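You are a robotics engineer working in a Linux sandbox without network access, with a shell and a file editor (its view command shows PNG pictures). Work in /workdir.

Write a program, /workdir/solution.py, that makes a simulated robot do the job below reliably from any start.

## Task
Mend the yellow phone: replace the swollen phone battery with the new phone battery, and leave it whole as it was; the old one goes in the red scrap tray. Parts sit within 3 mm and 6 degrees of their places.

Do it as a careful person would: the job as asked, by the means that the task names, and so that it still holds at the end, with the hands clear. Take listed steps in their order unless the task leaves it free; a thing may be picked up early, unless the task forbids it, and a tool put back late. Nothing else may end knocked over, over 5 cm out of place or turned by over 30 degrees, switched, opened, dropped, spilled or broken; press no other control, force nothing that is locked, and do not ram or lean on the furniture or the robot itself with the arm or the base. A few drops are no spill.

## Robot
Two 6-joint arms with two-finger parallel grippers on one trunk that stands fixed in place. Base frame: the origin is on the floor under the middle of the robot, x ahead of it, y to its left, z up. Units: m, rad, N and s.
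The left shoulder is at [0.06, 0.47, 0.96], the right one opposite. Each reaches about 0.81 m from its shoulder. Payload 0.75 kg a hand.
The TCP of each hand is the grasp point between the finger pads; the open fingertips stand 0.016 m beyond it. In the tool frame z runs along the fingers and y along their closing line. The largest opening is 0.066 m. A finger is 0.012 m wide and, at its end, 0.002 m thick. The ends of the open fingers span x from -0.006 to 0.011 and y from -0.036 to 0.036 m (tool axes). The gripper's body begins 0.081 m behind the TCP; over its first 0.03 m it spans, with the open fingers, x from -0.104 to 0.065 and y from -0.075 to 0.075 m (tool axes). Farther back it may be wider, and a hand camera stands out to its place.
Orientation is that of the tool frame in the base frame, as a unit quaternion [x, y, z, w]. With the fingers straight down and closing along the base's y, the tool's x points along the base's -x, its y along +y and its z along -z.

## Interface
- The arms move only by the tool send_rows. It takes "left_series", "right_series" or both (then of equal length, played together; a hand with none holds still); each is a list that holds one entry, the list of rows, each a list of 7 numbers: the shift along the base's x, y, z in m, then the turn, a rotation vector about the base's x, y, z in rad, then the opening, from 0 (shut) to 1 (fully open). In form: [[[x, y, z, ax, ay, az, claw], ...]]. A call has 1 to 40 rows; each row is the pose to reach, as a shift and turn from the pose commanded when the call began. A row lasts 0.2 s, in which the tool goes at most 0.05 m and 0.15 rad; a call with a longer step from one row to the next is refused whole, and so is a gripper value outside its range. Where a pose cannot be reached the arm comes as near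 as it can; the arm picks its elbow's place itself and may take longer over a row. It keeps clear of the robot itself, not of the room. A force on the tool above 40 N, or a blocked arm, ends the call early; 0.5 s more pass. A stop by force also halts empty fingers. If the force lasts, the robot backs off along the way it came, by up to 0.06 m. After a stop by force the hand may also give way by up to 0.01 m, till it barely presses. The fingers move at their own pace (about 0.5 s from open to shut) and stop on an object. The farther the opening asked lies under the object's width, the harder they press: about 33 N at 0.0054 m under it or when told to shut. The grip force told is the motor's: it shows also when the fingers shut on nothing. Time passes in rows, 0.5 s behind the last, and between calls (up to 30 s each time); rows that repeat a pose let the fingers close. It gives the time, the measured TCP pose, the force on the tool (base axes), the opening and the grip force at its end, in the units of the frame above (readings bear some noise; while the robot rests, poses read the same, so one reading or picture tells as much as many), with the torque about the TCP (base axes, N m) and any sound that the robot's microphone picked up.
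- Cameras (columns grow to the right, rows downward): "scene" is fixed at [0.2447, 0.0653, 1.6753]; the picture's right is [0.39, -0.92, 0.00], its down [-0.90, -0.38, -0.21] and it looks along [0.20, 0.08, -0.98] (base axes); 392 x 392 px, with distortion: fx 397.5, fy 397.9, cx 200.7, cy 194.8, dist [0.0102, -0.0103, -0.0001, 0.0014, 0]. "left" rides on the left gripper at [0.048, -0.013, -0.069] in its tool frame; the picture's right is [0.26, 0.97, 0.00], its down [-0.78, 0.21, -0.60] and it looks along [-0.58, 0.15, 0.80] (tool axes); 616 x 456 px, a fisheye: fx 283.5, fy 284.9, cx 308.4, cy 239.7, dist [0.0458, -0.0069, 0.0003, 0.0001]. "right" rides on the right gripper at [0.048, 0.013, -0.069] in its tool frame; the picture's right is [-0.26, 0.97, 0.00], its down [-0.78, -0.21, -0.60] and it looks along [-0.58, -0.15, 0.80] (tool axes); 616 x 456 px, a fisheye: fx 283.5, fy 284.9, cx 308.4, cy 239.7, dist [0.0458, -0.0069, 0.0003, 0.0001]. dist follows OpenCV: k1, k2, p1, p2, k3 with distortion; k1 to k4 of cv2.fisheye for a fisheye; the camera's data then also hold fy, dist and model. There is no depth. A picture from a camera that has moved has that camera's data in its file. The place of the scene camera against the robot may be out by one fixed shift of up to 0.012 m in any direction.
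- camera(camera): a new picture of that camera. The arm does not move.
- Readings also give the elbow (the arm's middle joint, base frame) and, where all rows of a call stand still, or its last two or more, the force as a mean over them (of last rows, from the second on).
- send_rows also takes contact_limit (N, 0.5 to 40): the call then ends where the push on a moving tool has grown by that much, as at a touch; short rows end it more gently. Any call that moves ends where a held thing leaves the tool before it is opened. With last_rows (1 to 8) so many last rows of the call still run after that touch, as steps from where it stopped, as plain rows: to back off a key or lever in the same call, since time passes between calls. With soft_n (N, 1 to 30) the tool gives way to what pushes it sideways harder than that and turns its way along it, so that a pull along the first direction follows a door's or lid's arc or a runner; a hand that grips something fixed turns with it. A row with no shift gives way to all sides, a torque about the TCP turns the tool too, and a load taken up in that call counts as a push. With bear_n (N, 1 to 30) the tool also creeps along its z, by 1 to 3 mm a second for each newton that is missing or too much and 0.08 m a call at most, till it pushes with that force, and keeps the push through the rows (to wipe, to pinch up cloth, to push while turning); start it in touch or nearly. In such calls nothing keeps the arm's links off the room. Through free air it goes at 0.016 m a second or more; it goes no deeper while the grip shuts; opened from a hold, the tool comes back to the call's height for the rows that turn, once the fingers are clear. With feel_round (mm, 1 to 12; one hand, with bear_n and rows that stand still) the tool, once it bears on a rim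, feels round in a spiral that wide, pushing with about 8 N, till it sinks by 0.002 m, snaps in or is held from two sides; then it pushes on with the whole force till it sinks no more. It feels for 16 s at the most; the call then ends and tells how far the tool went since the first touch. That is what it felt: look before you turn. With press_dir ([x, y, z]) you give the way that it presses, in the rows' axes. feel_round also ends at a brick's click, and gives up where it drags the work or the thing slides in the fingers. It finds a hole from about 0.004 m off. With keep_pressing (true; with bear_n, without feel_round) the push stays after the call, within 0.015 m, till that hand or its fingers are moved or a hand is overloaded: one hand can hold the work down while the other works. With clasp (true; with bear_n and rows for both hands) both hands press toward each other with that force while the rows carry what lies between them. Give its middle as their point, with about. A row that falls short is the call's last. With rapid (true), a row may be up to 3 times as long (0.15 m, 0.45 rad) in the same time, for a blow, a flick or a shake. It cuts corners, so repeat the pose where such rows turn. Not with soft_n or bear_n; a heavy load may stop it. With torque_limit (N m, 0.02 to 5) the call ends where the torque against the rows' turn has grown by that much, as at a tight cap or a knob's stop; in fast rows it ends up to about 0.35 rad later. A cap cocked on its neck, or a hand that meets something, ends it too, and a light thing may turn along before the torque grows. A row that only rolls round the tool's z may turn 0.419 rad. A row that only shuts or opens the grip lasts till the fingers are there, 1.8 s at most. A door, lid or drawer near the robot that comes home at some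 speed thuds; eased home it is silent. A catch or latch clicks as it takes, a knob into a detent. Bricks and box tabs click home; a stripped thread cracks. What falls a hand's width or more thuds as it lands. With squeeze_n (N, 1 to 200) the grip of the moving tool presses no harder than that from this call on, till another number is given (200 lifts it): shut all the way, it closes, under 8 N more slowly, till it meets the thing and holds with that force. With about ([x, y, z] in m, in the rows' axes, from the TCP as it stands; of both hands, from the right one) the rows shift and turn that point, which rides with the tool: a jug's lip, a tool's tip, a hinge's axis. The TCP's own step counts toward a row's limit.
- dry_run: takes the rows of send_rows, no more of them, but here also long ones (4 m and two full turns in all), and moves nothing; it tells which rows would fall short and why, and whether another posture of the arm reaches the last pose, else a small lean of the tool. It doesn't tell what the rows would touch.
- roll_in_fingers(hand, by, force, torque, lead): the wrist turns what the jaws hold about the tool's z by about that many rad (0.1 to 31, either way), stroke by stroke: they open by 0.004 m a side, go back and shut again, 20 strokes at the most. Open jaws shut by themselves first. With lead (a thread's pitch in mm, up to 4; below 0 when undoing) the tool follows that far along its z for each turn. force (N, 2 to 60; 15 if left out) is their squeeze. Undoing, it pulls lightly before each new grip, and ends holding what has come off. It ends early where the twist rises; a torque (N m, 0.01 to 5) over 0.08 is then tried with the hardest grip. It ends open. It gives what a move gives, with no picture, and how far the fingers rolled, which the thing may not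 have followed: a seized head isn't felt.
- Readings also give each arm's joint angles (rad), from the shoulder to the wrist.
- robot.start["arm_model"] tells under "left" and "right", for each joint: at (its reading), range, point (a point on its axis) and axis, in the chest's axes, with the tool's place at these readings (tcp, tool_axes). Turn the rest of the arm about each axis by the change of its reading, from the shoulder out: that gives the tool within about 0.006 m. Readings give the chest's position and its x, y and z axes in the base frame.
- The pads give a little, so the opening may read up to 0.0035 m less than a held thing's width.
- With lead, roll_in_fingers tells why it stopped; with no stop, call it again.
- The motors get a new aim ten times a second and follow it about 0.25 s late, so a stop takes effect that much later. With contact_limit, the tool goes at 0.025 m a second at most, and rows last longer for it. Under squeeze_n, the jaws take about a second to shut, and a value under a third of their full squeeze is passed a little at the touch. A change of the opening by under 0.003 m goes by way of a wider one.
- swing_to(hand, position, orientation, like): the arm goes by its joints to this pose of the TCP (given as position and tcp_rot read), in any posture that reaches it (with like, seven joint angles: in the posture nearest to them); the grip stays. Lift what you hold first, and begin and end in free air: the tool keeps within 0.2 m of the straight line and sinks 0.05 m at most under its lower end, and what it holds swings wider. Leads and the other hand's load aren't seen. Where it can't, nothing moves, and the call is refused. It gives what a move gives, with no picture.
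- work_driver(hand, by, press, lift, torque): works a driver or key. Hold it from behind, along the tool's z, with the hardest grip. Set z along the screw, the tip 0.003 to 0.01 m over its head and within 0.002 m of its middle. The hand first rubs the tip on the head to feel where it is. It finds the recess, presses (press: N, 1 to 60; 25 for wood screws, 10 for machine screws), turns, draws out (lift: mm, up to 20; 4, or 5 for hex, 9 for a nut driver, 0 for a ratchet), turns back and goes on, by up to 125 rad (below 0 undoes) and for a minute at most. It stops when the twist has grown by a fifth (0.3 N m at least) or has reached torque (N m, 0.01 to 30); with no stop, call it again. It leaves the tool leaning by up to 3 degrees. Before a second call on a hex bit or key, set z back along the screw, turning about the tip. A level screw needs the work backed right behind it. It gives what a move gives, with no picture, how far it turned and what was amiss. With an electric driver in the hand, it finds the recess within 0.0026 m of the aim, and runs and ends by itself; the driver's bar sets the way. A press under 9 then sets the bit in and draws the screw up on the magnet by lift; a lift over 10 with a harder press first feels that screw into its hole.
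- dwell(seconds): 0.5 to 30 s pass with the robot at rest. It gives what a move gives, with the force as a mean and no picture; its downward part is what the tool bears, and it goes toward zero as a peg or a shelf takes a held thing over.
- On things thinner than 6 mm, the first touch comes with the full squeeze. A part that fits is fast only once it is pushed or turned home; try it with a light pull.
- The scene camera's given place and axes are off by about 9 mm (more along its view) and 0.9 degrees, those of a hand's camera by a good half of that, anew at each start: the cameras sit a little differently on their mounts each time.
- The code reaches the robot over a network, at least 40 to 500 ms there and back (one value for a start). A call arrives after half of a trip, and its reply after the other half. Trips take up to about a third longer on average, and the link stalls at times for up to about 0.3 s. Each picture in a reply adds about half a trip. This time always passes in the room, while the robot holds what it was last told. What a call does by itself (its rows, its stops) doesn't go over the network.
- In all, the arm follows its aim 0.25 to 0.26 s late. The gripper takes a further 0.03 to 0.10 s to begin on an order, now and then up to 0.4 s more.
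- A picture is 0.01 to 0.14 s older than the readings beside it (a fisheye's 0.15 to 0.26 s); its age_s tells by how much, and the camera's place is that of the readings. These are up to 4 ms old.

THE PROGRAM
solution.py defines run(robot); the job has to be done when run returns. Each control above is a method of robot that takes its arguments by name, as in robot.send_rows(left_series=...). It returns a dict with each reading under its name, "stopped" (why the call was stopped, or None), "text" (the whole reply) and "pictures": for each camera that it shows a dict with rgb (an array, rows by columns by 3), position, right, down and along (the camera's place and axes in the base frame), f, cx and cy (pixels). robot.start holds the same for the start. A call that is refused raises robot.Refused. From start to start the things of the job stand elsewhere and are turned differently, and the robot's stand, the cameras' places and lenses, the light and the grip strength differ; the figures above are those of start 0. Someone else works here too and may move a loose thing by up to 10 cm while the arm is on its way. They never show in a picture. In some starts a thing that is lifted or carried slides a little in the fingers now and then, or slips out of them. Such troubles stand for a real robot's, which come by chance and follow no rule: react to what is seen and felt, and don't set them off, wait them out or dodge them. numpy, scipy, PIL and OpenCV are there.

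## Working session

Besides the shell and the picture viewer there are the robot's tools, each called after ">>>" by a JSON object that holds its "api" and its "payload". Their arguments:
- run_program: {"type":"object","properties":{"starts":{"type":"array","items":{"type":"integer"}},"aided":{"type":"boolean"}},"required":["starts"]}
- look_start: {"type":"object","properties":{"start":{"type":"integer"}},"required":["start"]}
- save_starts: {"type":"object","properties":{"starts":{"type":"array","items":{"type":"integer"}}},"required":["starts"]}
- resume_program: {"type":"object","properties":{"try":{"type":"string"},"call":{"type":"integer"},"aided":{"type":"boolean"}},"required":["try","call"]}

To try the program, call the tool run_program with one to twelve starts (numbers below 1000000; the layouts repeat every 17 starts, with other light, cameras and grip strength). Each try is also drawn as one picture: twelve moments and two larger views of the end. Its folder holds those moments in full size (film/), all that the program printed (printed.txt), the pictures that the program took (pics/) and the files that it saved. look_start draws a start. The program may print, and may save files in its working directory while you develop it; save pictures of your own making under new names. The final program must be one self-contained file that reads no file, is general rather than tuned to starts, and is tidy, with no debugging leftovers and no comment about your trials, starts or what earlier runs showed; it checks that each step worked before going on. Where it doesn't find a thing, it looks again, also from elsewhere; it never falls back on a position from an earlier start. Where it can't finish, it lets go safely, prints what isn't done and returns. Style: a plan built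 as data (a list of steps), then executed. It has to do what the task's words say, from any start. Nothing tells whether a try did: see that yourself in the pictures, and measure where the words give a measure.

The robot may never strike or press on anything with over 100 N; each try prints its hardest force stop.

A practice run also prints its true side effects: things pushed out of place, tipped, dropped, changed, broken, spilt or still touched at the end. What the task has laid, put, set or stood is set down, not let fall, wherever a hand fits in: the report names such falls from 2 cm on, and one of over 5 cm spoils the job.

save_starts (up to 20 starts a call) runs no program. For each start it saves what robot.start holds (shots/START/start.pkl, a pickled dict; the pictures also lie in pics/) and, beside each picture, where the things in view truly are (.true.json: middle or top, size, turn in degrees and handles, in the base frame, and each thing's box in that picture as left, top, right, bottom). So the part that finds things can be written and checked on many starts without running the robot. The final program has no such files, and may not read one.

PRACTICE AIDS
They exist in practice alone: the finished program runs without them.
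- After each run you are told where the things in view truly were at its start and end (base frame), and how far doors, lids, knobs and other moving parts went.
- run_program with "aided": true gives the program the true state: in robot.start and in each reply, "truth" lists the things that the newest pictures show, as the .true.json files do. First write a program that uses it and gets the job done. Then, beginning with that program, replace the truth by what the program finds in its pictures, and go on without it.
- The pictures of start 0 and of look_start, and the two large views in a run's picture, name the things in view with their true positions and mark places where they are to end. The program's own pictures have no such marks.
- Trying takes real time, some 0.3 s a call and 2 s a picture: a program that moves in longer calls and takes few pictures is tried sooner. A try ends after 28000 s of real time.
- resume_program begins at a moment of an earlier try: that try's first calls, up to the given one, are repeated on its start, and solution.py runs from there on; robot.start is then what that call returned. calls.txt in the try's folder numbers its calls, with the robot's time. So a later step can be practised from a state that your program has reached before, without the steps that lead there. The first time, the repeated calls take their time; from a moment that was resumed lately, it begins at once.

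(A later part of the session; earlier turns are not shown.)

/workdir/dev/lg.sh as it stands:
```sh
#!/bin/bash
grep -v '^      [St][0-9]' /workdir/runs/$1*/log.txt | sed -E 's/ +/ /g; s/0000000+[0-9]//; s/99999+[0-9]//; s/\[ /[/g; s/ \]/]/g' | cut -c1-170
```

```bash
cd /workdir; echo "### 2"; dev/lg.sh 023_start2 | sed -n '/step 6/,$p' | head -26; echo "### 4";  dev/lg.sh 023_start4 | grep -B5 -A6 'slipped' | head -24; dev/lg.sh 023_start4 | sed -n '/step 6/,$p' | head -5; echo "### 6"; sed -n '/step 6/,$p' runs/023_start6/log.txt | sed -E 's/ +/ /g' | sed -n '1,3p;16,58p' | cut -c1-130
```

```text
### 2
== step 6 put the swollen battery in the scrap tray (call 99, t=186)
 loose@101 scrap tray False 0.70/0.95* [([0.541, 0.004, 0.774], -3.0, 0)]
 loose@103 scrap tray [544.1 -4.2 790.8] [-2.8 -0. 0.] 0.58/1.00* [([0.541, 0.004, 0.774], -3.0, 0)]
 open 50 49.7 [-1.1 1.7 1.3] [486.3 133.3 815.5]
 phone@107 [495. 129.4 782.9] [-1.4 0. -0.] 0.63/0.90* tilt [0.6 1.7 -0.4]
 inphone swollen battery [-0.7 0. 0.6] [0. -0.3 -0.6] 1.00/0.81* [([0.484, 0.138, 0.783], 0.0, 0)]
 phone@109 [494.7 129.3 782.7] [-1.4 0. 0.] 0.67/0.93 tilt [0.5 1.7 -0.4]
 inphone swollen battery [-0.2 0. 0.4] [-0.1 0. -1.1] 1.00/0.73* [([0.484, 0.138, 0.783], 0.0, 0)]
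 lower False [0.3 0.9 0.5] [0.1 -0.3 -0.1] [0.2 -0.8 1.6]
 open 0 38.9 [-0.9 -0.6 4.6] [483.3 129.5 785.5]
 rose [481.8 129.3 805.5]
 held@123 [1.6 0. 4.2] [-0.7 26.5 -0.6] 0.94/0.72
 held@127 [1.9 0.1 3.6] [-0.8 26.3 -0.8] 0.94/0.83
 loose@128 scrap tray [531.9 -2.6 789.5] [-3.9 -0. 0.] 0.44/1.00* [([0.541, 0.004, 0.774], -3.0, 0)]
 held@130 [1.8 0.1 3.7] [-0.7 26.3 -0.8] 0.94/0.89
 loose@131 scrap tray [541.3 -5.9 788.8] [-4. -0. 0.] 0.67/0.95* [([0.541, 0.004, 0.774], -3.0, 0)]
 held@133 [1.8 0.1 3.7] [-0.8 26.3 -0.9] 0.94/0.84
 loose@134 scrap tray [541.4 -2. 788.5] [-5.1 0. -0.] 0.60/0.81* [([0.541, 0.004, 0.774], -3.0, 0)]
 lower True [0.9 -0.6 4.7] [-0.7 -0.1 -0.1] [-2.2 1.1 3.3]
 ease [-0.5 -0.7 1.1] [534.5 -2.4 771.8]
 open 46 45.8 [-0.7 -0.1 4.1] [534.9 -2.8 771.6]
 rose [533.3 -2.5 798.9]
 loose@145 swollen battery [537.1 -1.1 770.3] [-30.4 -0. 0.] 1.00/0.82* [([0.534, 0.007, 0.767], -29.0, 0)]
== step 7 fit the new battery (call 145, t=263)
 loose@147 new battery False 0.56/0.00* [([0.377, -0.011, 0.778], 3.0, 0)]
 loose@150 new battery False 0.65/0.09* [([0.377, -0.011, 0.778], 3.0, 0)]
### 4
 open 0 56.8 [-2.8 2.5 0.6] [498.2 141. 782.1]
 !! 20 None ['heard: pop']
 rose [497.4 142. 803.]
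 held@22 [0.3 0.1 10.1] [-0.2 -0.2 0.3] 0.90/0.99
 !! 23 stopped in row 17 (left hand): the held thing left the tool; the commanded pose is now the measured one ['stopped in row 17 (left hand): the held thing left the to
 ## SETBACK the part slipped out of the fingers 
 ease [-2.7 1. -0.3] [503.6 288.2 813.6]
== step 3 take off the back cover (call 25, t=48)
 loose@27 back cover [503.1 275.1 772.5] [3.8 0. -0.] 0.96/1.00* [([0.501, 0.271, 0.767], 5.0, 0)]
 open 68 65.9 [-1.3 0.4 0.6] [502.7 272.9 800.5]
 loose@31 back cover [504. 273.6 772.5] [4.1 -0. 0.] 1.00/1.00* [([0.501, 0.271, 0.767], 5.0, 0)]
 loose@33 back cover [504. 273.6 772.2] [4. 0. 0.] 0.99/1.00* [([0.501, 0.271, 0.767], 5.0, 0)]
== step 6 put the swollen battery in the scrap tray (call 112, t=180)
 loose@115 scrap tray [535.3 29.1 783.7] [87.5 0. 0.] 0.80/0.88* [([0.525, 0.007, 0.774], 0.0, 0)]
 ## SETBACK out of reach 
 ease [3.7 -3.2 -0.5] [515.9 216. 896.6]
== step 6 put the swollen battery in the scrap tray (call 117, t=190)
### 6
== step 6 put the swollen battery in the scrap tray (call 96, t=168)
 S97 [0.8 0.1 1.2] [ 0.2 -0.1 0.1] F [-0.1 0.9 -1.9] z896.2 g33.0
 loose@98 scrap tray [561.4 3.8 803.7] [-84.1 0. 0. ] 0.91/0.95* [([0.54, 0.009, 0.774], -1.0, 0)]
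 t109 [-1.3 1.7 -2.6] [-0. -0.1 0.7] F [-0.1 1.1 -0.1] z789.2 g49.8
 t110 [ 1. -1. 0.8] [-0.3 -0.7 -0.1] F [-0.1 -0.5 0.7] z789.9 g49.8
 t111 [ 0.5 -0. -0.4] [ 0. -0.6 -0.5] F [-0.8 0.7 0.5] z789.5 g49.8
 t112 [ 0.9 -1. 1.2] [-0.4 -0.6 -0.1] F [0. 0.4 0.9] z786.8 g49.8
 t113 [ 0.8 -1. 1.1] [-0.4 -0.6 0. ] F [0.7 0.1 0. ] z785.6 g49.8
 t114 [-0.6 0.8 0.2] [-0. -0.2 0.2] F [-1. -1.2 3.9] z784.2 g49.8
 lower True [-0.6 0.8 1.2] [-0. -0.2 0.2] [-1. -1.2 3.9]
 open 0 38.9 [-1.2 0.3 2.5] [485.4 139.5 784.6]
 S116 [-0. -0.5 -2.6] [-0.1 0.1 0.1] F [ 1.5 -1.5 -1.6] z788.0 g38.9
 S117 [-1.7 1.1 -1.5] [0.1 0.5 0.1] F [ 0.7 -1.4 -1.9] z805.6 g38.9
 rose [483.7 140.6 805.6]
 held@118 [3.8 0.3 0.2] [ 0.9 26.3 1.4] 0.93/0.73
 S119 [-5.4 0.9 -5.2] [-0.2 2.3 -1.2] F [-5.9 4.9 0.3] z818.7 g38.9
 S120 [ 0.6 0.9 -7.4] [ 0.5 0.1 -0.1] F [ 4.8 -4. -1.9] z816.5 g38.9
 S121 [0.6 0.5 0. ] [ 0.3 -0.1 -0.1] F [ 5.1 -3.9 -2.1] z823.9 g38.9
 held@122 [2.4 0.1 2.2] [ 0.6 26.4 0.9] 0.94/0.76
 loose@123 scrap tray [539.9 3.7 808.3] [-87.2 -0. -0. ] 0.50/0.77* [([0.54, 0.009, 0.774], -1.0, 0)]
 S124 [-0.8 0.7 1. ] [-0.4 0.4 0.3] F [ 1.6 -1.3 -1.8] z828.3 g38.9
 held@125 [2.1 0.1 2.6] [ 0.5 26.4 0.7] 0.94/0.77
 loose@126 scrap tray [535.8 4.5 810.3] [-87.1 -0. 0. ] 0.60/0.86* [([0.54, 0.009, 0.774], -1.0, 0)]
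 S127 [ 0.1 -0.4 0.9] [-0.1 -0.2 -0.1] F [ 5.6 -4.8 -1.5] z811.9 g38.9
 S128 [ 0.7 -1.2 6.2] [-0.2 -0.4 -0. ] F [ 1.4 -1.2 0.2] z812.2 g38.9
 S129 [-0.3 0.3 0.8] [-0.1 -0.4 -0.3] F [-1.2 0.9 0.1] z806.8 g38.9
 t130 [-0.4 0.7 0.1] [-0. -0.3 -0.2] F [-1.2 1. -0.1] z802.9 g38.9
 t131 [-0.4 0.8 -1.4] [ 0.1 -0. -0. ] F [-4.3 1.8 0.2] z797.4 g38.9
 t132 [ 2.1 -1.9 3.8] [-0.7 -0.5 0.3] F [ 0.8 -0.7 -0.4] z797.3 g38.9
 t133 [-1.4 0.3 -1.3] [-0.1 0.2 -0.3] F [-0.5 -0.1 0.4] z792.0 g38.9
 t134 [-1.1 0.8 -2.6] [ 0.1 0.2 -0.1] F [-2.7 2. 0.4] z785.3 g38.9
 t135 [1.5 0. 1. ] [-0.1 -0.3 0.1] F [-2.4 0.8 0.6] z782.4 g38.9
 t136 [-1.4 -0. -0.3] [-0.2 0.4 0.3] F [-3.1 2. 0.4] z779.5 g38.9
 t137 [ 0.2 0.6 -0.3] [ 0. -0.3 -0.4] F [-1.6 2.7 1. ] z778.2 g38.9
 lower False [ 0.2 0.6 -11.8] [ 0. -0.3 -0.4] [-1.6 2.7 1. ]
 ## SETBACK nothing is felt under the swollen battery 
 ease [-0.7 -0.3 0.9] [535.8 13.6 778.2]
 S139 [-2.7 2.1 -8.1] [ 0.6 0.9 -0. ] F [ 0.5 -0.2 -1.9] z799.3 g38.9
== step 6 put the swollen battery in the scrap tray (call 139, t=240)
 S140 [ 2. -0.3 2.8] [-0.2 -0.3 0.1] F [ 2. -2.2 -2. ] z831.8 g38.9
 held@141 [2.1 0.1 2.6] [ 0.4 26.4 0.4] 0.94/0.78
 loose@142 scrap tray [535. 6.3 810.6] [-86.7 0. -0. ] 0.60/0.83* [([0.54, 0.011, 0.774], -1.0, 0)]
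 S143 [-0.9 -0.2 2.5] [-0.1 -0.2 -0.1] F [0. 0.2 0.6] z813.8 g38.9
 S144 [-2.4 1. -2.6] [0.4 0.5 0. ] F [-4.4 3.4 0.3] z803.7 g38.9
 S145 [ 0.1 0.7 -2. ] [0. 0.2 0.3] F [-3.4 2.8 0.6] z804.4 g38.9
 t146 [ 1.1 -0.1 1.6] [-0. 0.1 0.3] F [-5. 4.4 -0.2] z802.0 g38.9
```

```bash
cd /workdir; dev/lg.sh 023_start2 | sed -n '/step 7/,$p' | sed -n '4,6p'; echo "### 7"; dev/lg.sh 023_start7 | sed -n '/step 8/,$p' | grep -v 'open\|rose\|press from\|ease' | head -36; echo "### 10"; dev/lg.sh 023_start10 | sed -n '/step 7/,/step 9/p' | grep -v 'open\|rose\|press from\|ease\|phone@' | head -64
```

```text
 loose@153 new battery False 0.71/1.00* [([0.377, -0.011, 0.778], 3.0, 0)]
 loose@156 new battery False 1.00/0.00* [([0.377, -0.011, 0.778], 3.0, 0)]
 loose@159 new battery False 0.23/1.00* [([0.377, -0.011, 0.778], 3.0, 0)]
### 7
== step 8 plug in the battery connector (call 204, t=312)
 loose@210 battery connector [515.9 222.4 764.7] [-4.2 -16. 0.9] 1.00/1.00* [([0.512, 0.216, 0.763], 0.0, 17)]
 loose@212 battery connector [516.1 222. 764.3] [-4.3 -16.3 1.3] 1.00/1.00* [([0.512, 0.216, 0.763], 0.0, 17)]
 lower False [-1. 1.5 0.2] [-0.2 0.1 0.2] [0.7 0.3 0.4]
 held@223 [-1.9 0.1 6.5] [0.6 3.8 0.5] 0.67/0.96
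 held@225 [-1.9 0. 6.7] [1. 4.5 0.6] 0.69/1.00
 phone@225 [499.9 144.6 777.5] [-3.8 0. 0.] 0.40/0.96 tilt [-1.4 -1.1 0.5]
 against [-0.2 -1.4 23.3] [0.7 -0. -0.6]
 lower True [0.9 -1.2 3.8] [0.4 0.2 -0.1] [-1.2 1.8 4.5]
 held@232 [-1.9 -0. 6.7] [1.1 4.9 1.3] 0.67/0.96
 phone@232 [501. 144.5 777.3] [-3.7 0. 0.] 0.41/0.95 tilt [-1.5 -1.5 0.5]
 against [-0.1 -1.2 4.1] [-0. 0.3 0.9]
 lower True [1.6 -0.9 2.4] [-0.7 -0.2 0.1] [-3.2 1.2 5.2]
 held@242 [-2. 0. 6.7] [1.2 5.2 1.7] 0.67/0.96
 phone@242 [501. 144.7 777.2] [-3.8 0. 0.] 0.40/0.96 tilt [-1.5 -1.5 0.5]
 against [1.8 -0.6 2.4] [0.3 -0. -0.2]
 lower True [0.5 -0.4 2.5] [-0.4 0.7 0.2] [-3.5 1.9 6.2]
 held@254 [-2. -0. 6.8] [1.2 5.1 2.1] 0.69/0.97
 phone@254 [500.5 144.5 777.5] [-3.7 -0. -0.] 0.40/0.96 tilt [-1.4 -1.3 0.5]
 against [0.8 0.2 2.4] [0.1 0.7 -0.]
 press 13.0 [-3.9 2.2 14.7] [526. 142.9 784.2] [0. 36. 0. -0. 4. 0.]
 phone@260 [499.8 144.2 777.] [-3.7 -0. -0.] 0.51/1.00 tilt [-1.1 -1.2 0.5]
 inphone battery connector [-0.7 0.2 2.3] [0.4 -1.1 0.3] 1.00/1.00 [([0.517, 0.138, 0.788], 0.0, 0)]
 !! 267 None ['heard: snap']
 lower True [1.7 -0.6 1.9] [-0.5 0.2 0.1] [-0.9 0.1 4.2]
 phone@273 [500.4 144.3 777.1] [-3.7 0. -0.] 0.54/0.96 tilt [-1. -1.4 0.5]
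 inphone battery connector [-0.9 -0.3 1.4] [0.8 -0.9 0.5] 1.00/1.00 [([0.518, 0.138, 0.787], 1.0, 0)]
 ## SETBACK the battery connector does not sit right 
== step 8 plug in the battery connector (call 275, t=411)
 loose@278 battery connector [521.5 142.5 789.6] [-2.9 -1.6 0.8] 1.00/1.00* [([0.518, 0.138, 0.787], 1.0, 0)]
 loose@281 battery connector [521.6 143. 789.3] [-2.8 -1.1 1.1] 1.00/1.00* [([0.518, 0.138, 0.787], 1.0, 0)]
 lower False [-1.3 0.3 0.3] [-0.1 -0.4 0.1] [-3.9 2. 0.7]
 !! 286 None ['heard: pop']
 held@289 [-2.2 0. 3.] [0.6 0.4 0.2] 0.71/0.97
 held@292 [-2.2 0.1 2.9] [0.5 0.4 0.5] 0.71/0.97
 phone@292 [500.5 144.1 777.2] [-3.7 0. 0.] 0.43/1.00 tilt [-1.1 -1.5 0.5]
### 10
== step 7 fit the new battery (call 147, t=223)
 loose@149 new battery False 0.60/0.00* [([0.408, 0.034, 0.778], 13.0, 0)]
 loose@152 new battery [411.4 33.6 768.2] [11. -0. -0.] 0.61/0.77* [([0.408, 0.034, 0.778], 13.0, 0)]
 loose@156 new battery [411.9 31.5 779.9] [11.2 -0. 0.] 1.00/1.00* [([0.408, 0.034, 0.778], 13.0, 0)]
 loose@158 new battery [411.9 31.4 780.4] [11.2 -0. -0.] 1.00/1.00* [([0.408, 0.034, 0.778], 13.0, 0)]
 lower False [0.2 -0.5 0.2] [-0.1 -0.2 -0.1] [-1.6 2.2 1.5]
 held@169 [-1.1 0.1 5.] [-0.5 -0.7 -0.7] 0.73/1.00
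 !! 170 stopped in row 12 (left hand): the held thing left the tool; the commanded pose is now the measured one ['stopped in row 12 (left hand): the held thing left the t
 ## SETBACK the part slipped out of the fingers 
== step 7 fit the new battery (call 172, t=265)
 loose@175 new battery [444.7 74.6 776.5] [1.7 -0. 0.] 1.00/1.00* [([0.451, 0.08, 0.771], 2.0, 3)]
 loose@179 new battery [451.2 76.1 775.4] [-0.1 0. -0.] 1.00/1.00* [([0.451, 0.08, 0.771], 2.0, 3)]
 loose@182 new battery [453.3 76.4 774.2] [-0.2 0. 0.] 1.00/1.00* [([0.451, 0.08, 0.771], 2.0, 3)]
 lower True [0.6 -0.8 2.] [-1.3 -1.5 -0.2] [0.4 -2.4 5.9]
 ## SETBACK the fingers do not get round the new battery 
== step 7 fit the new battery (call 191, t=295)
 loose@194 new battery [452.7 76.1 774.3] [0.2 -0. 0.] 1.00/1.00* [([0.451, 0.08, 0.771], 2.0, 3)]
 loose@197 new battery [452.8 76.3 774.5] [0. -0. -0.] 1.00/1.00* [([0.451, 0.08, 0.771], 2.0, 3)]
 lower False [-0.2 -0.9 -0.3] [1. -0.4 -0.2] [-1.1 0.8 4.1]
 held@209 [1.4 0.1 4.6] [0.5 1.5 -0.1] 0.77/0.88
 held@211 [1.5 -0. 4.5] [0.6 1.7 0.7] 0.75/0.88
 against [-0.9 -5.2 25.6] [-1.2 -0.3 -0.1]
 held@214 [1.9 0.1 4.2] [0.8 2.1 0.6] 0.77/0.88
 against [0.7 -0.5 14.5] [0.2 0.4 0.3]
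 lower True [0.2 0.1 -0.4] [0.2 0.9 0.3] [-3. 2.3 4.4]
 held@220 [1.9 -0.1 4.7] [0.3 1.1 0.1] 0.77/0.85
 against [0.3 -0.1 0.3] [-0.1 -0.1 -0.5]
 press 13.0 [-2.9 1.3 13.9] [486.3 134.9 781.3] [0. 25. 2. 0. -0. 0.]
 inphone new battery [-0.3 -0.2 0.8] [0.1 0.4 -0.4] 1.00/0.93 [([0.484, 0.138, 0.783], 0.0, 0)]
== step 8 plug in the battery connector (call 226, t=339)
 loose@234 battery connector [509.7 209.8 767.7] [-2. -15.9 -0.1] 1.00/1.00* [([0.507, 0.215, 0.763], 0.0, 17)]
 loose@240 battery connector [509.8 209.2 767.5] [-2.3 -15. -0.5] 1.00/1.00* [([0.507, 0.215, 0.763], 0.0, 17)]
 lower False [-0.8 1.4 -1.5] [0.9 -0.3 0.2] [-1.1 0.1 1.7]
 held@256 [-2.5 0.2 5.4] [-0.1 -0.1 -0.5] 0.82/1.00
 held@258 [-3. -0.1 6.2] [0.1 -1.4 -0.1] 0.71/0.97
 against [-2.4 -0.8 24.9] [0.4 -1.5 -0.4]
 held@260 [-3. -0.1 6.4] [0. -1.3 0.2] 0.71/0.93
 against [-0.8 -1.8 12.8] [-0.3 -0. 0.5]
 lower True [-0.3 0.4 3.3] [1.2 0.2 0.] [-6.1 4.4 6.]
 held@264 [-3. -0.1 6.4] [0.1 -1. 0.5] 0.71/1.00
 against [-0.2 -0.1 3.1] [0.2 0.5 1.6]
 lower True [-0.4 0.2 2.7] [-0.1 0.4 -0.] [-4.6 1.9 7.4]
 held@275 [-3. -0.1 6.4] [0.2 -1.2 0.7] 0.71/1.00
 against [-0.1 0.4 3.] [0.2 0.2 0.2]
 lower True [-0.1 -0.3 2.8] [-0.1 0.6 -0.5] [-5.8 3.4 5.5]
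 held@288 [-3. -0.1 6.4] [0.3 -1. 0.9] 0.71/1.00
 against [-0.1 -0.8 3.1] [-0.4 0.7 -0.2]
 lower True [-0.1 0.1 3.] [0.4 0.9 0.1] [-8. 4.5 7.1]
 held@296 [-3. -0.1 6.3] [0.4 -1. 1.] 0.71/1.00
 against [0.3 0.6 2.9] [0.1 1.1 0.5]
 press 13.0 [-5.2 3.8 13.6] [525.3 135.9 785.3] [0. 29. 0. 0. -5. 2.]
 inphone battery connector [-0.7 -0.2 2.2] [-0.1 -0.2 0.2] 1.00/1.00 [([0.517, 0.138, 0.788], 0.0, 0)]
 !! 311 None ['heard: snap']
 lower True [0.3 0.2 1.3] [0.2 0. -0.1] [-3.8 4.3 7.4]
 inphone battery connector [-0.7 -0.1 1.3] [-0.3 -0.7 0.2] 1.00/1.00 [([0.517, 0.138, 0.787], 0.0, 0)]
 ## SETBACK the battery connector does not sit right 
== step 8 plug in the battery connector (call 319, t=462)
 loose@320 battery connector [520.6 135.8 791.] [-1.6 -1.3 0.] 1.00/1.00* [([0.517, 0.138, 0.787], 0.0, 0)]
 loose@323 battery connector [520.4 135.4 791.] [-1.7 -1.1 -0.2] 1.00/1.00* [([0.517, 0.138, 0.787], 0.0, 0)]
 lower False [0.2 -0.1 -0.3] [0.2 -0.5 0.1] [-0.8 0.6 0.4]
 !! 332 None ['heard: pop']
 held@334 [-3.2 -0.1 3.7] [0.2 0.7 -0.1] 0.71/0.97
 held@335 [-3.2 -0.1 3.7] [0.2 0.6 0.1] 0.71/0.97
 against [-0.7 -1.4 21.8] [0.1 -0.7 0.2]
```

```bash
cd /workdir && wc -l src/*.py && cat src/a_geometry.py src/b_models.py
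```

```text
   65 src/a_geometry.py
  137 src/b_models.py
  181 src/c_vision.py
  179 src/d_arm.py
  398 src/e_job.py
  960 total
"""Replace the swollen battery of the yellow phone.

The left hand does the work and finds everything with its own camera, by fitting
edge models of the things to the pictures. Lengths are in mm, angles in rad
unless a name says degrees; a pose is a 4 x 4 matrix.
"""
from dataclasses import dataclass

import cv2
import numpy as np
from numpy.linalg import inv, norm
from scipy.ndimage import map_coordinates
from scipy.spatial.transform import Rotation

UP = np.array([0.0, 0.0, 1.0])
TABLE = 760.0


class Setback(Exception):
    """An attempt failed; another one may succeed."""


# ---------------------------------------------------------------- poses

def pose(x=0.0, y=0.0, z=0.0, yaw=0.0, pitch=0.0, roll=0.0):
    """A pose from a position and angles in degrees."""
    return frame((x, y, z), Rotation.from_euler("ZYX", [yaw, pitch, roll], degrees=True).as_matrix())


def frame(position, axes):
    result = np.eye(4)
    result[:3, :3], result[:3, 3] = axes, position
    return result


def twist(vector):
    return frame(vector[:3], Rotation.from_rotvec(vector[3:]).as_matrix())


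def apply(transform, points):
    return np.asarray(points) @ transform[:3, :3].T + transform[:3, 3]


def difference(goal, now):
    """The shift and the rotation vector, in base axes, that lead from now to goal."""
    turn = Rotation.from_matrix(goal[:3, :3] @ now[:3, :3].T).as_rotvec()
    return np.r_[goal[:3, 3] - now[:3, 3], turn]


def raised(place, by):
    return pose(z=by) @ place


def heading(place):
    return np.degrees(np.arctan2(place[1, 0], place[0, 0]))


def slant(place):
    return np.degrees(np.arccos(np.clip(place[2, 2], -1, 1)))


def levelled(place):
    return pose(*place[:3, 3], yaw=heading(place))


# ---------------------------------------------------------------- shapes

# An edge point: where it is, the way the edge runs, the way in which the picture's
# channel falls, and that channel. On a side wall it is the "foot", the "top", or a "brim",
# a top that shows only against what lies behind it.
EDGE = np.dtype([("at", float, 3), ("along", float, 3), ("fall", float, 3), ("channel", "U6"), ("wall", "U4")])


def line(start, end, fall, channel, count, wall=""):
    start, end = np.array(start, float), np.array(end, float)
    along = (end - start) / norm(end - start)
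    return [(start + (end - start) * (i + 0.5) / count, along, fall, channel, wall) for i in range(count)]


def rectangle(xs, ys, z, channel, counts, sign=1, corner=1.5, wall=""):
    """Edges of a patch that stands out in the channel (sign 1) or lacks it (sign -1)."""
    (x0, x1), (y0, y1), edges = xs, ys, []
    for y, way in ((y0, -sign), (y1, sign)):
        edges += line((x0 + corner, y, z), (x1 - corner, y, z), (0, way, 0), channel, counts[0], wall)
    for x, way in ((x0, -sign), (x1, sign)):
        edges += line((x, y0 + corner, z), (x, y1 - corner, z), (way, 0, 0), channel, counts[1], wall)
    return edges


def outline(length, width, z, channel, counts, **details):
    return rectangle((-length / 2, length / 2), (-width / 2, width / 2), z, channel, counts, **details)


def ellipse(middle, a, b, channel, count, sign=1):
    edges = []
    for angle in (np.arange(count) + 0.5) * 2 * np.pi / count:
        along = np.array([-a * np.sin(angle), b * np.cos(angle), 0])
        along /= norm(along)
        at = np.add(middle, (a * np.cos(angle), b * np.sin(angle), 0))
        edges.append((at, along, sign * np.cross(along, UP), channel, ""))
    return edges


def stroke(start, end, width, channel, count):
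    across = np.cross(np.subtract(end, start), UP)
    across /= norm(across)
    return [edge for way in (across, -across)
            for edge in line(start + way * width / 2, end + way * width / 2, way, channel, count)]


def box(xs, ys, zs):
    """A solid as rows (normal, offset) of the planes that bound it."""
    return np.c_[np.vstack([-np.eye(3), np.eye(3)]), [-xs[0], -ys[0], -zs[0], xs[1], ys[1], zs[1]]]


def finger_solids(gap, margin=1.2):
    """The two tapered fingers in the hand's frame: origin between the tips, z up along the fingers."""
    return [np.array([[0, 0, -1, margin], [-1, 0, -0.205, 4.74 + margin], [1, 0, -0.361, 4.74 + margin],
                      [0, -side, 0.1, margin - gap / 2], [0, side, -0.436, gap / 2 + 2.15 + margin]])
            for side in (-1, 1)]


def finger_edges(gap):
    edges = []
    for side in (-1, 1):
        y = side * (gap / 2 + 0.06)
        edges += line((4.74, y, 0), (26.75, y + side * 6.1, 61), (-1, side, 0), "light", 16)
        edges += line((-3.5, y, 0), (3.5, y, 0), (0, side, 1), "light", 6)
        edges += line((-4.74, y + side * 2.15, 0), (-14.16, y + side * 22.2, 46), (1, -side, 0), "light", 16)
    return np.array(edges, EDGE)


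@dataclass(eq=False)
class Thing:
    """Its origin is the middle of its top; x points to the phone's camera end."""
    name: str
    size: tuple
    edges: list
    seat: float = 0.0       # x of its place in the phone
    floor: float = 0.0      # height of its underside above the phone's deck
    grip: tuple = (0, 0)    # x of the grasp, and how far the tips reach below the top
    guided: float = 0.0     # below this height over its place it has no room sideways
    snug: float = 1.2       # below this height it has found its way in
    snaps: bool = False
    lolls: float = 0.0      # pitch in degrees at which it lies on a table
    likeness: float = 0.76  # share of its edges that a picture has to bear out
    colour: str = ""        # channel in which the rear of its top stands out, where edges alone could mislead

    def __post_init__(self):
        self.edges = np.array(self.edges, EDGE)
        self.length, self.width, self.height = self.size
        self.home = pose(self.seat, 0, self.floor + self.height)
        self.solid = box((-self.length / 2 - 1, self.length / 2 + 1), (-self.width / 2 - 1, self.width / 2 + 1),
                         (-self.height, 0.5))


PHONE = Thing("phone", (183.2, 83.2, 20), (
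    outline(183.2, 83.2, -12.66, "light", (24, 10), corner=5)
    + line((-56, 29, 0), (56, 29, 0), (0, -1, 0), "light", 20)
    + line((-56, -29, 0), (56, -29, 0), (0, 1, 0), "light", 20)
    + rectangle((64.1, 75.3), (-21.8, 21.8), -0.6, "blue", (4, 10))
    + rectangle((-75.3, -64.1), (-21.8, 21.8), -0.6, "blue", (4, 10))
    + rectangle((39.03, 56.41), (-22.53, -4.17), 3.31, "light", (5, 5))))
PHONE_SOLIDS = [box((-63, 63), (-28, 28), (-10, -0.5)), box((42, 58), (0, 22), (0, 9))]

COVER = Thing("back cover", (128, 58, 13), (
    outline(128, 58, 0, "yellow", (26, 12), corner=6.5, wall="top")
    + [edge for x in -5.64 - 8.06 * np.arange(6)
       for edge in rectangle((x - 1.21, x + 1.21), (-18.13, 18.13), 0, "yellow", (0, 5), sign=-1)]
    + rectangle((41.47, 58.82), (-2.35, 23.79), 0, "yellow", (5, 6), sign=-1)),
    grip=(0, 8.5), guided=10, snug=2.5, snaps=True)

COIL = Thing("charging coil plate", (30, 49, 9), (
    outline(29.85, 49, 0, "light", (8, 10))
    + ellipse((0, 0, 0.2), 13.22, 17.81, "warm", 24) + ellipse((0, 0, 0.2), 6.4, 8.64, "warm", 12, sign=-1)),
    seat=-11, grip=(0, 5), guided=7)

CONNECTOR = Thing("battery connector", (21, 24, 8), (
    rectangle((-10, 11.15), (-12.03, 12.03), 0, "warm", (8, 0), wall="top")
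    + line((11.15, -10.5, 0), (11.15, 10.5, 0), (1, 0, 0), "warm", 8, wall="top")
    + rectangle((0.22, 10.5), (-7.16, 7.16), 0.33, "warm", (5, 0), sign=-1)
    + line((0.22, -5.7, 0.33), (0.22, 5.7, 0.33), (1, 0, 0), "warm", 8)),
    seat=22, floor=3, grip=(4, 3.5), guided=5, snug=3, snaps=True, lolls=-17, likeness=0.8, colour="orange")

OLD_BATTERY = Thing("swollen battery", (62, 40, 7), (
    outline(61.8, 39.5, -0.7, "light", (8, 5), corner=4, wall="top")
    + ellipse((-11, -7.4, 0), 8.3, 8.9, "light", 14, sign=-1)
    + [edge for x in (-1, 1) for y in (-1, 1)
       for edge in stroke((3.3 * x, 2.7 * y, 0), (16.4 * x, 13.3 * y, 0), 2.3, "warm", 6)]),
    seat=-11, grip=(0, 4.5), likeness=0.6)

NEW_BATTERY = Thing("new battery", (62, 40, 7), (
    outline(62, 40, 0, "green", (16, 12), corner=3, wall="top")
    + outline(62, 40, -7, "green", (16, 12), corner=3, wall="foot")),
    seat=-11, grip=(0, 4.5), guided=5, snug=2)

TRAY = Thing("scrap tray", (115, 92, 28), (
    outline(115, 92, 0, "red", (16, 14), corner=12, wall="brim")
    + outline(110, 87, -28, "red", (16, 0), corner=12, wall="foot")
    + line((-57.3, -33, -6.1), (-57.3, 33, -6.1), (-1, 0, 0), "red", 14, wall="foot")))
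```

```bash
cd /workdir && cat src/c_vision.py
```

```text
# ---------------------------------------------------------------- vision

CHANNELS = {
    "light": lambda r, g, b: 60 * np.log((r + g + b) / 3 + 12),
    "yellow": lambda r, g, b: (r + g) / 2 - b,
    "warm": lambda r, g, b: r - (g + b) / 2,
    "orange": lambda r, g, b: np.minimum(r - 1.45 * g, 3.3 * g - r),
    "red": lambda r, g, b: np.maximum(r - 1.7 * g, -5),
    "green": lambda r, g, b: np.maximum(g - np.maximum(r, b), -5),
    "blue": lambda r, g, b: b - r,
}


@dataclass
class Match:
    place: np.ndarray
    shown: float    # share of the model's edge points that are in plain view
    agree: float    # share of those at which the picture has that edge
    count: int      # their number

    @property
    def support(self):
        return (self.agree - 0.5) * self.count ** 0.5

    def shows(self, thing):
        return self.shown > 0.45 and self.count >= 24 and self.agree > thing.likeness


class View:
    """A picture of the hand's fisheye camera, with the camera's pose and what may block its sight."""

    def __init__(self, picture, camera, solids=()):
        self.rgb = np.asarray(picture["rgb"], np.float32)
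        self.focal = np.array([picture["f"], picture["fy"]])
        self.centre = np.array([picture["cx"], picture["cy"]])
        self.lens = np.r_[np.asarray(picture["dist"])[::-1], 1]
        self.camera, self.solids, self.channels = camera, list(solids), {}

    def channel(self, name):
        if name not in self.channels:
            self.channels[name] = cv2.GaussianBlur(CHANNELS[name](*cv2.split(self.rgb)), (0, 0), 0.8)
        return self.channels[name]

    def sample(self, name, pixels):
        return map_coordinates(self.channel(name), [pixels[..., 1], pixels[..., 0]], order=1, mode="nearest")

    def project(self, points):
        local = apply(inv(self.camera), points)
        radius = np.hypot(local[..., 0], local[..., 1]) + 1e-9
        angle = np.arctan2(radius, local[..., 2])
        return local[..., :2] * (angle * np.polyval(self.lens, angle ** 2) / radius)[..., None] * self.focal + self.centre

    def in_sight(self, points, solids=()):
        """Which points lie in the picture with no solid before them."""
        pixels = self.project(points)
        clear = np.all((pixels > 4) & (pixels < np.array(self.rgb.shape[1::-1]) - 5), axis=1)
        clear &= norm(pixels - self.centre, axis=1) < 0.5 * self.rgb.shape[1]
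        rays = points - self.camera[:3, 3]
        short_of_point = 1 - 1 / norm(rays, axis=1)
        for place, planes in [*self.solids, *solids]:
            normals = planes[:, :3] @ place[:3, :3].T
            rate = rays @ normals.T + 1e-9
            crossing = (planes[:, 3] + normals @ (place[:3, 3] - self.camera[:3, 3])) / rate
            enters = np.where(rate < 0, crossing, 0).max(axis=1)
            leaves = np.where(rate > 0, crossing, np.inf).min(axis=1)
            clear &= (enters > leaves) | (enters > short_of_point)
        return clear

    def distinct(self, edges, place):
        """Leaves out the edges of walls that face away or are seen too flatly to tell top from foot."""
        sight = apply(inv(place), self.camera[:3, 3]) - edges["at"]
        facing = (sight * edges["fall"]).sum(axis=1) / norm(sight, axis=1)
        wall = edges["wall"]
        return (wall == "") | ((wall != "brim") & (facing > 0.2)) | ((wall != "foot") & (facing < 0.03))

    def trace(self, edges, place, reach):
        """Looks across each edge point for the picture's edge: its pixel, the normal, and whether there is one."""
        pixels = self.project(apply(place, edges["at"]))
        along = self.project(apply(place, edges["at"] + 0.1 * edges["along"])) - pixels
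        along /= norm(along, axis=1, keepdims=True)
        normals = np.c_[-along[:, 1], along[:, 0]]
        falls = self.project(apply(place, edges["at"] + 0.1 * edges["fall"])) - pixels
        normals *= np.sign((falls * normals).sum(axis=1, keepdims=True))
        offsets = np.arange(-reach - 1, reach + 1.1, 0.5)
        profiles = np.zeros((len(edges), len(offsets)))
        for name in set(edges["channel"]):
            own = edges["channel"] == name
            across = pixels[own, None] + normals[own, None] * offsets[:, None]
            profiles[own] = np.mean([self.sample(name, across + k * along[own, None]) for k in (-1, 0, 1)], axis=0)
        drop = profiles[:, :-2] - profiles[:, 2:]
        before, middle, after = drop[:, :-2], drop[:, 1:-1], drop[:, 2:]
        peaks = np.where((middle >= before) & (middle > after) & (middle > 3), middle, 0)
        offsets = offsets[2:-2]
        best = np.arange(len(edges)), (peaks * np.exp(-0.5 * (offsets / reach) ** 2)).argmax(axis=1)
        bend = np.minimum(before[best] - 2 * middle[best] + after[best], -1e-6)
        found = peaks[best] > 0
        shift = np.where(found, offsets[best[1]] + 0.25 * (before[best] - after[best]) / bend, 0)
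        return pixels + normals * shift[:, None], normals, found

    def refine(self, edges, guess, spread, solids=(), reaches=(6, 4, 2, 2)):
        """Fits a pose to the picture. The spread tells how far off the guess may be, in mm and degrees."""
        scale = np.r_[spread[:3], np.radians(spread[3:])]
        state = np.zeros(6)
        for reach in reaches:
            place = guess @ twist(state * scale)
            usable = edges[self.distinct(edges, place)]
            shown = usable[self.in_sight(apply(place, usable["at"]), solids)]
            if len(shown) < 8:
                return Match(guess, 0.0, 0.0, 8)
            pixels, normals, found = self.trace(shown, place, reach)

            def misses(trial):
                points = apply(guess @ twist(trial * scale), shown["at"])
                return ((self.project(points) - pixels) * normals).sum(axis=1)

            for _ in range(4):
                miss = misses(state)
                slopes = np.array([misses(state + 1e-3 * axis) - miss for axis in np.eye(6)]) * 1e3
                weighted = slopes * found / (1 + (miss / max(0.4, reach / 5)) ** 2)
                state -= np.linalg.solve(weighted @ slopes.T + 0.5 * np.eye(6), weighted @ miss + 0.5 * state)
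        agree = np.mean(found & (abs(misses(state)) < 1))
        return Match(guess @ twist(state * scale), len(shown) / len(usable), agree, len(shown))

    def slopes_on_plane(self, name, middle, cells, cell):
        """The channel's direction of rise over a level square, nought where it is flat or unseen."""
        steps = np.arange(-cells, cells + 1) * cell
        points = middle + np.stack(np.meshgrid(steps, steps, [0.0], indexing="ij"), axis=-1).reshape(-1, 3)
        shape = len(steps), len(steps)
        values = cv2.GaussianBlur(self.sample(name, self.project(points)).reshape(shape), (0, 0), 0.8)
        slopes = np.array(np.gradient(values))
        return slopes / np.hypot(norm(slopes, axis=0), 4) * self.in_sight(points).reshape(shape)

    def scan(self, edges, guess, radius, yaws, count=3, cell=1.5):
        """The most likely poses within a radius of the guess, at its height and turned by one of the yaws."""
        cells = int(radius / cell)
        rim = int(norm(edges["at"], axis=1).max() / cell) + 2
        size, planes = 2 * cells + 1, {}
        best, best_yaw = np.zeros((size, size), np.float32), np.zeros((size, size))
        for yaw in yaws:
            axes = pose(yaw=yaw)[:3, :3] @ guess[:3, :3]
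            usable = edges[(edges["wall"] != "foot") | self.distinct(edges, frame(guess[:3, 3], axes))]
            score = np.zeros_like(best)
            for at, fall, name in zip(usable["at"] @ axes.T, usable["fall"] @ axes.T, usable["channel"]):
                key = name, 4 * round(at[2] / 4)
                if key not in planes:
                    planes[key] = self.slopes_on_plane(name, guess[:3, 3] + key[1] * UP, cells + rim, cell)
                i, j = rim + np.rint(at[:2] / cell).astype(int)
                window = planes[key][:, i:i + size, j:j + size]
                score -= window[0] * float(fall[0]) + window[1] * float(fall[1])
            score /= len(usable)
            best_yaw[score > best] = yaw
            best = np.maximum(best, score)
        places = []
        while len(places) < count and best.max() > 0.2:
            i, j = np.unravel_index(best.argmax(), best.shape)
            shift = np.array([i - cells, j - cells, 0]) * cell
            places.append(frame(guess[:3, 3] + shift, pose(yaw=best_yaw[i, j])[:3, :3] @ guess[:3, :3]))
            best[max(i - 6, 0):i + 7, max(j - 6, 0):j + 7] = 0
        return places

    def best(self, edges, starts, solids=()):
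        """The best fit from any of the starts. Stripes can hold a fit a step off, so it is also tried shifted."""
        def top(places):
            matches = [self.refine(edges, place, (4, 4, 5, 3, 3, 5), solids) for place in places]
            return max(matches, key=lambda match: match.support, default=Match(None, 0.0, 0.0, 0))

        match = top(starts)
        return top(match.place @ pose(x) for x in (0, -8, 8)) if match.agree > 0.4 else match

    def search(self, thing, guesses, radius, turn, solids=()):
        """The best match of a thing within a radius and so many degrees of the guesses."""
        step = min(10, 250 / thing.length)
        yaws = np.arange(-int(turn / step), int(turn / step) + 1) * step
        starts = [start for guess in guesses for start in self.scan(thing.edges, guess, radius, yaws, 12 if thing.colour else 4)]
        if thing.colour:
            rear = [(-thing.length / 4, y * thing.width, 0) for y in (-0.3, -0.15, 0, 0.15, 0.3)]
            starts = [start for start in starts if self.sample(thing.colour, self.project(apply(start, rear))).min() > 0]
        starts.append(self.refine(thing.edges, guesses[0], (6, 6, 5, 3, 3, 3), solids, reaches=(16, 10, 6, 3)).place)
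        return self.best(thing.edges, starts, solids)
```

```bash
cd /workdir && cat src/d_arm.py
```

```text
# ---------------------------------------------------------------- arm

TIPS = pose(z=16, pitch=180)    # the hand's frame in the tool frame
FULL_OPENING = 66.0
WRIST_BEHIND_TIPS = 216.0
EASY_REACH = 588.0              # from shoulder to wrist
JOINTS = [0, 1, 3, 4, 5, 6]     # the readings that belong to real joints
TRIM_JOINTS = [1, 3, 4, 5]      # the shoulder's lift and the wrist, which has little friction
FRICTION = np.array([4.5, 14, 8, 2, 2.5, 4.5]) / 1000      # how far a joint's aim leads before it moves
SAG = np.array([0, 0, -21, 4, 10, -2]) / 1000
STIFFNESS = np.array([200, 200, 200, 80, 80, 30]) * 1000.0  # N mm per rad


class Arm:
    """Steers a soft arm by its readings and makes up for the friction in its joints."""

    def __init__(self, robot, side):
        self.robot, self.side = robot, side
        model = robot.start["arm_model"][side]
        chest = np.array(robot.start["chest position"])
        self.rest_angles = np.array(model["at"])[JOINTS]
        self.pivots = (np.array(model["point"])[JOINTS] + chest) * 1000
        self.axes = np.array(model["axis"])[JOINTS]
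        self.axes /= norm(self.axes, axis=1, keepdims=True)
        tool_axes = Rotation.from_matrix(np.array(model["tool_axes"]).T).as_matrix()
        self.rest_pose = frame((np.array(model["tcp"]) + chest) * 1000, tool_axes) @ TIPS
        self.shoulder = self.pivots[1]
        self.tilt = np.eye(4)       # how the true hand is turned against the one that is read
        self.slack = np.zeros(6)    # how far each aim leads its joint, within the friction
        self.strain = np.zeros(6)   # and beyond it, in touch with something
        self.holds = 0.0            # width of the thing between the fingers
        self.snapped = False
        self.note(robot.start)
        self.opening = min(self.gap, FULL_OPENING)

    def note(self, reply):
        side = self.side
        axes = Rotation.from_quat(reply[side + "_tcp_rot"]).as_matrix()
        self.read = frame(np.array(reply[side + "_position"]) * 1000, axes) @ TIPS
        self.gap = reply[side + "_finger_gap"] * 1000
        self.force = np.array(reply[side + "_ft_force"])
        self.angles = self.solve(self.read, np.array(reply[side + "_joint angles"])[JOINTS])
        self.stopped = reply.get("stopped")
        self.snapped |= any(row.startswith("heard") and "snap" in row for row in reply.get("text", "").splitlines())

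    @property
    def hand(self):
        return self.read @ self.tilt

    def forward(self, angles):
        """The hand's pose and Jacobian."""
        chain, axes, pivots = np.eye(4), [], []
        for axis, pivot, change in zip(self.axes, self.pivots, angles - self.rest_angles):
            axes.append(chain[:3, :3] @ axis)
            pivots.append(apply(chain, pivot))
            turn = Rotation.from_rotvec(axis * change).as_matrix()
            chain = chain @ frame(pivot - turn @ pivot, turn)
        hand = chain @ self.rest_pose
        return hand, np.c_[np.cross(axes, hand[:3, 3] - pivots), axes].T

    def solve(self, goal, angles):
        for _ in range(15):
            hand, jacobian = self.forward(angles)
            step = np.linalg.solve(jacobian, difference(goal, hand))
            angles = angles + step / max(1, norm(step) / 0.4)
            if norm(step) < 1e-5:
                break
        return angles

    def reaches(self, goal):
        return norm(apply(goal, UP * WRIST_BEHIND_TIPS) - self.shoulder) < EASY_REACH

    def level(self, normal):
        """Learns the hand's tilt from the normal at which something level was seen."""
        turn = Rotation.from_rotvec(np.cross(normal, UP)).as_matrix()
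        self.tilt = frame((0, 0, 0), self.read[:3, :3].T @ turn @ self.hand[:3, :3])

    def drive(self, jump, change, stride, rests=1):
        """Shifts the joints' aims at once by jump, then by change along a straight line that eases out."""
        before = self.angles
        aim = before + self.slack + self.strain + SAG
        start, first, last = (self.forward(aim + shift)[0] @ inv(TIPS) for shift in (0, jump, jump + change))
        first, last = difference(first, start), difference(last, start)
        span = last - first
        count = int(np.clip(np.ceil(1.5 * max(norm(span[:3]) / stride, norm(span[3:]) / 0.09)), 1, 36))
        shares = [1 - (1 - i / count) ** 1.5 for i in range(0 if jump.any() else 1, count + 1)] + [1] * rests
        rows = [[*(step[:3] / 1000), *step[3:], self.opening / FULL_OPENING]
                for step in (first + share * span for share in shares)]
        self.note(self.robot.send_rows(**{self.side + "_series": [np.array(rows).tolist()]}))
        moved = self.angles - before
        lead = self.slack + self.strain + jump + change - moved
        lead = np.where(abs(moved) > 0.06, 0.7 * FRICTION * np.sign(moved), lead) * (not self.stopped)
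        self.slack = np.clip(lead, -FRICTION, FRICTION)
        self.strain = lead - self.slack
        if self.gap < self.holds - 5:
            self.holds = 0.0
            raise Setback("the part slipped out of the fingers")

    def steer(self, goal, stride=15.0, trim=False):
        """One move towards a pose of the hand; trim leaves the stiff base and elbow joints alone."""
        goal = goal @ inv(self.tilt)
        if trim:
            weights = np.array([1, 1, 1, 8, 8, 60])
            jacobian = self.forward(self.angles)[1][:, TRIM_JOINTS] * weights[:, None]
            change = np.zeros(6)
            change[TRIM_JOINTS] = np.linalg.lstsq(jacobian, difference(goal, self.read) * weights, rcond=None)[0]
        else:
            change = self.solve(goal, self.angles) - self.angles
        way = np.sign(change) * (abs(change) > 0.1 * FRICTION)
        jump = way * np.maximum(0.75 * FRICTION - way * self.slack, 0)
        self.drive(jump, change * abs(way), stride)

    def off(self, goal):
        """How far the hand is from a pose: sideways, above it, and in degrees."""
        rest = difference(goal, self.hand)
        return norm(rest[:2]), -rest[2], np.degrees(norm(rest[3:]))

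    def settle(self, goal):
        """Brings the hand roughly to a pose in free air, with all joints."""
        for _ in range(5):
            aside, above, turned = self.off(goal)
            if aside < 2.5 and -2.5 < above < 5 and turned < 1:
                return
            self.steer(goal, stride=6)

    def lower(self, goal, guided, press_on=0.0):
        """Comes straight down to a pose, or press_on beyond it, and tells whether it touched something.

        Before the last guided mm it waits till it is well in line.
        """
        self.strain = np.zeros(6)
        free_force, waits = None, 0
        for _ in range(40):
            aside, above, _ = self.off(goal)
            if above + press_on < 0.7:
                return False
            step = np.clip(0.6 * (above + press_on), 1.0, 4.0)
            if guided < above < guided + step + 1 and aside > 0.7 and waits < 4:
                step, waits = 0.0, waits + 1
            self.steer(raised(goal, above - step), stride=2.5, trim=True)
            sank = above - self.off(goal)[1]
            if self.stopped or self.force[2] > (6 if free_force is None else free_force + 3):
                return True
            if sank > 1:
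                free_force = self.force[2] if free_force is None else min(free_force, self.force[2]) + 0.3
        return True

    def press(self, force):
        """Pushes straight down till the arm bears this force."""
        for _ in range(8):
            missing = min(force - self.force[2], 7)
            if missing < 1.5 or self.stopped:
                return
            torques = self.forward(self.angles)[1].T @ np.r_[-missing * UP, 0, 0, 0]
            self.drive(np.zeros(6), torques / STIFFNESS, stride=5)

    def ease(self):
        """Takes the push off what the hand touches."""
        self.drive(np.zeros(6), -self.strain, stride=12)
        self.strain = np.zeros(6)

    def rise(self, by):
        """Goes straight up, pulling harder step by step where something holds fast."""
        goal = raised(self.hand, by)
        start = self.hand[2, 3]
        for _ in range(8):
            if self.hand[2, 3] > start + 3 or self.stopped or self.force[2] < -32:
                break
            self.steer(raised(self.hand, 6), stride=4)
        if self.hand[2, 3] <= start + 3:
            raise Setback("the hand does not come free")
        if self.off(goal)[1] < -4:
            self.steer(goal, stride=10)

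    def open_to(self, opening):
        self.opening = min(opening, FULL_OPENING)
        self.drive(np.zeros(6), np.zeros(6), stride=1, rests=3)
```

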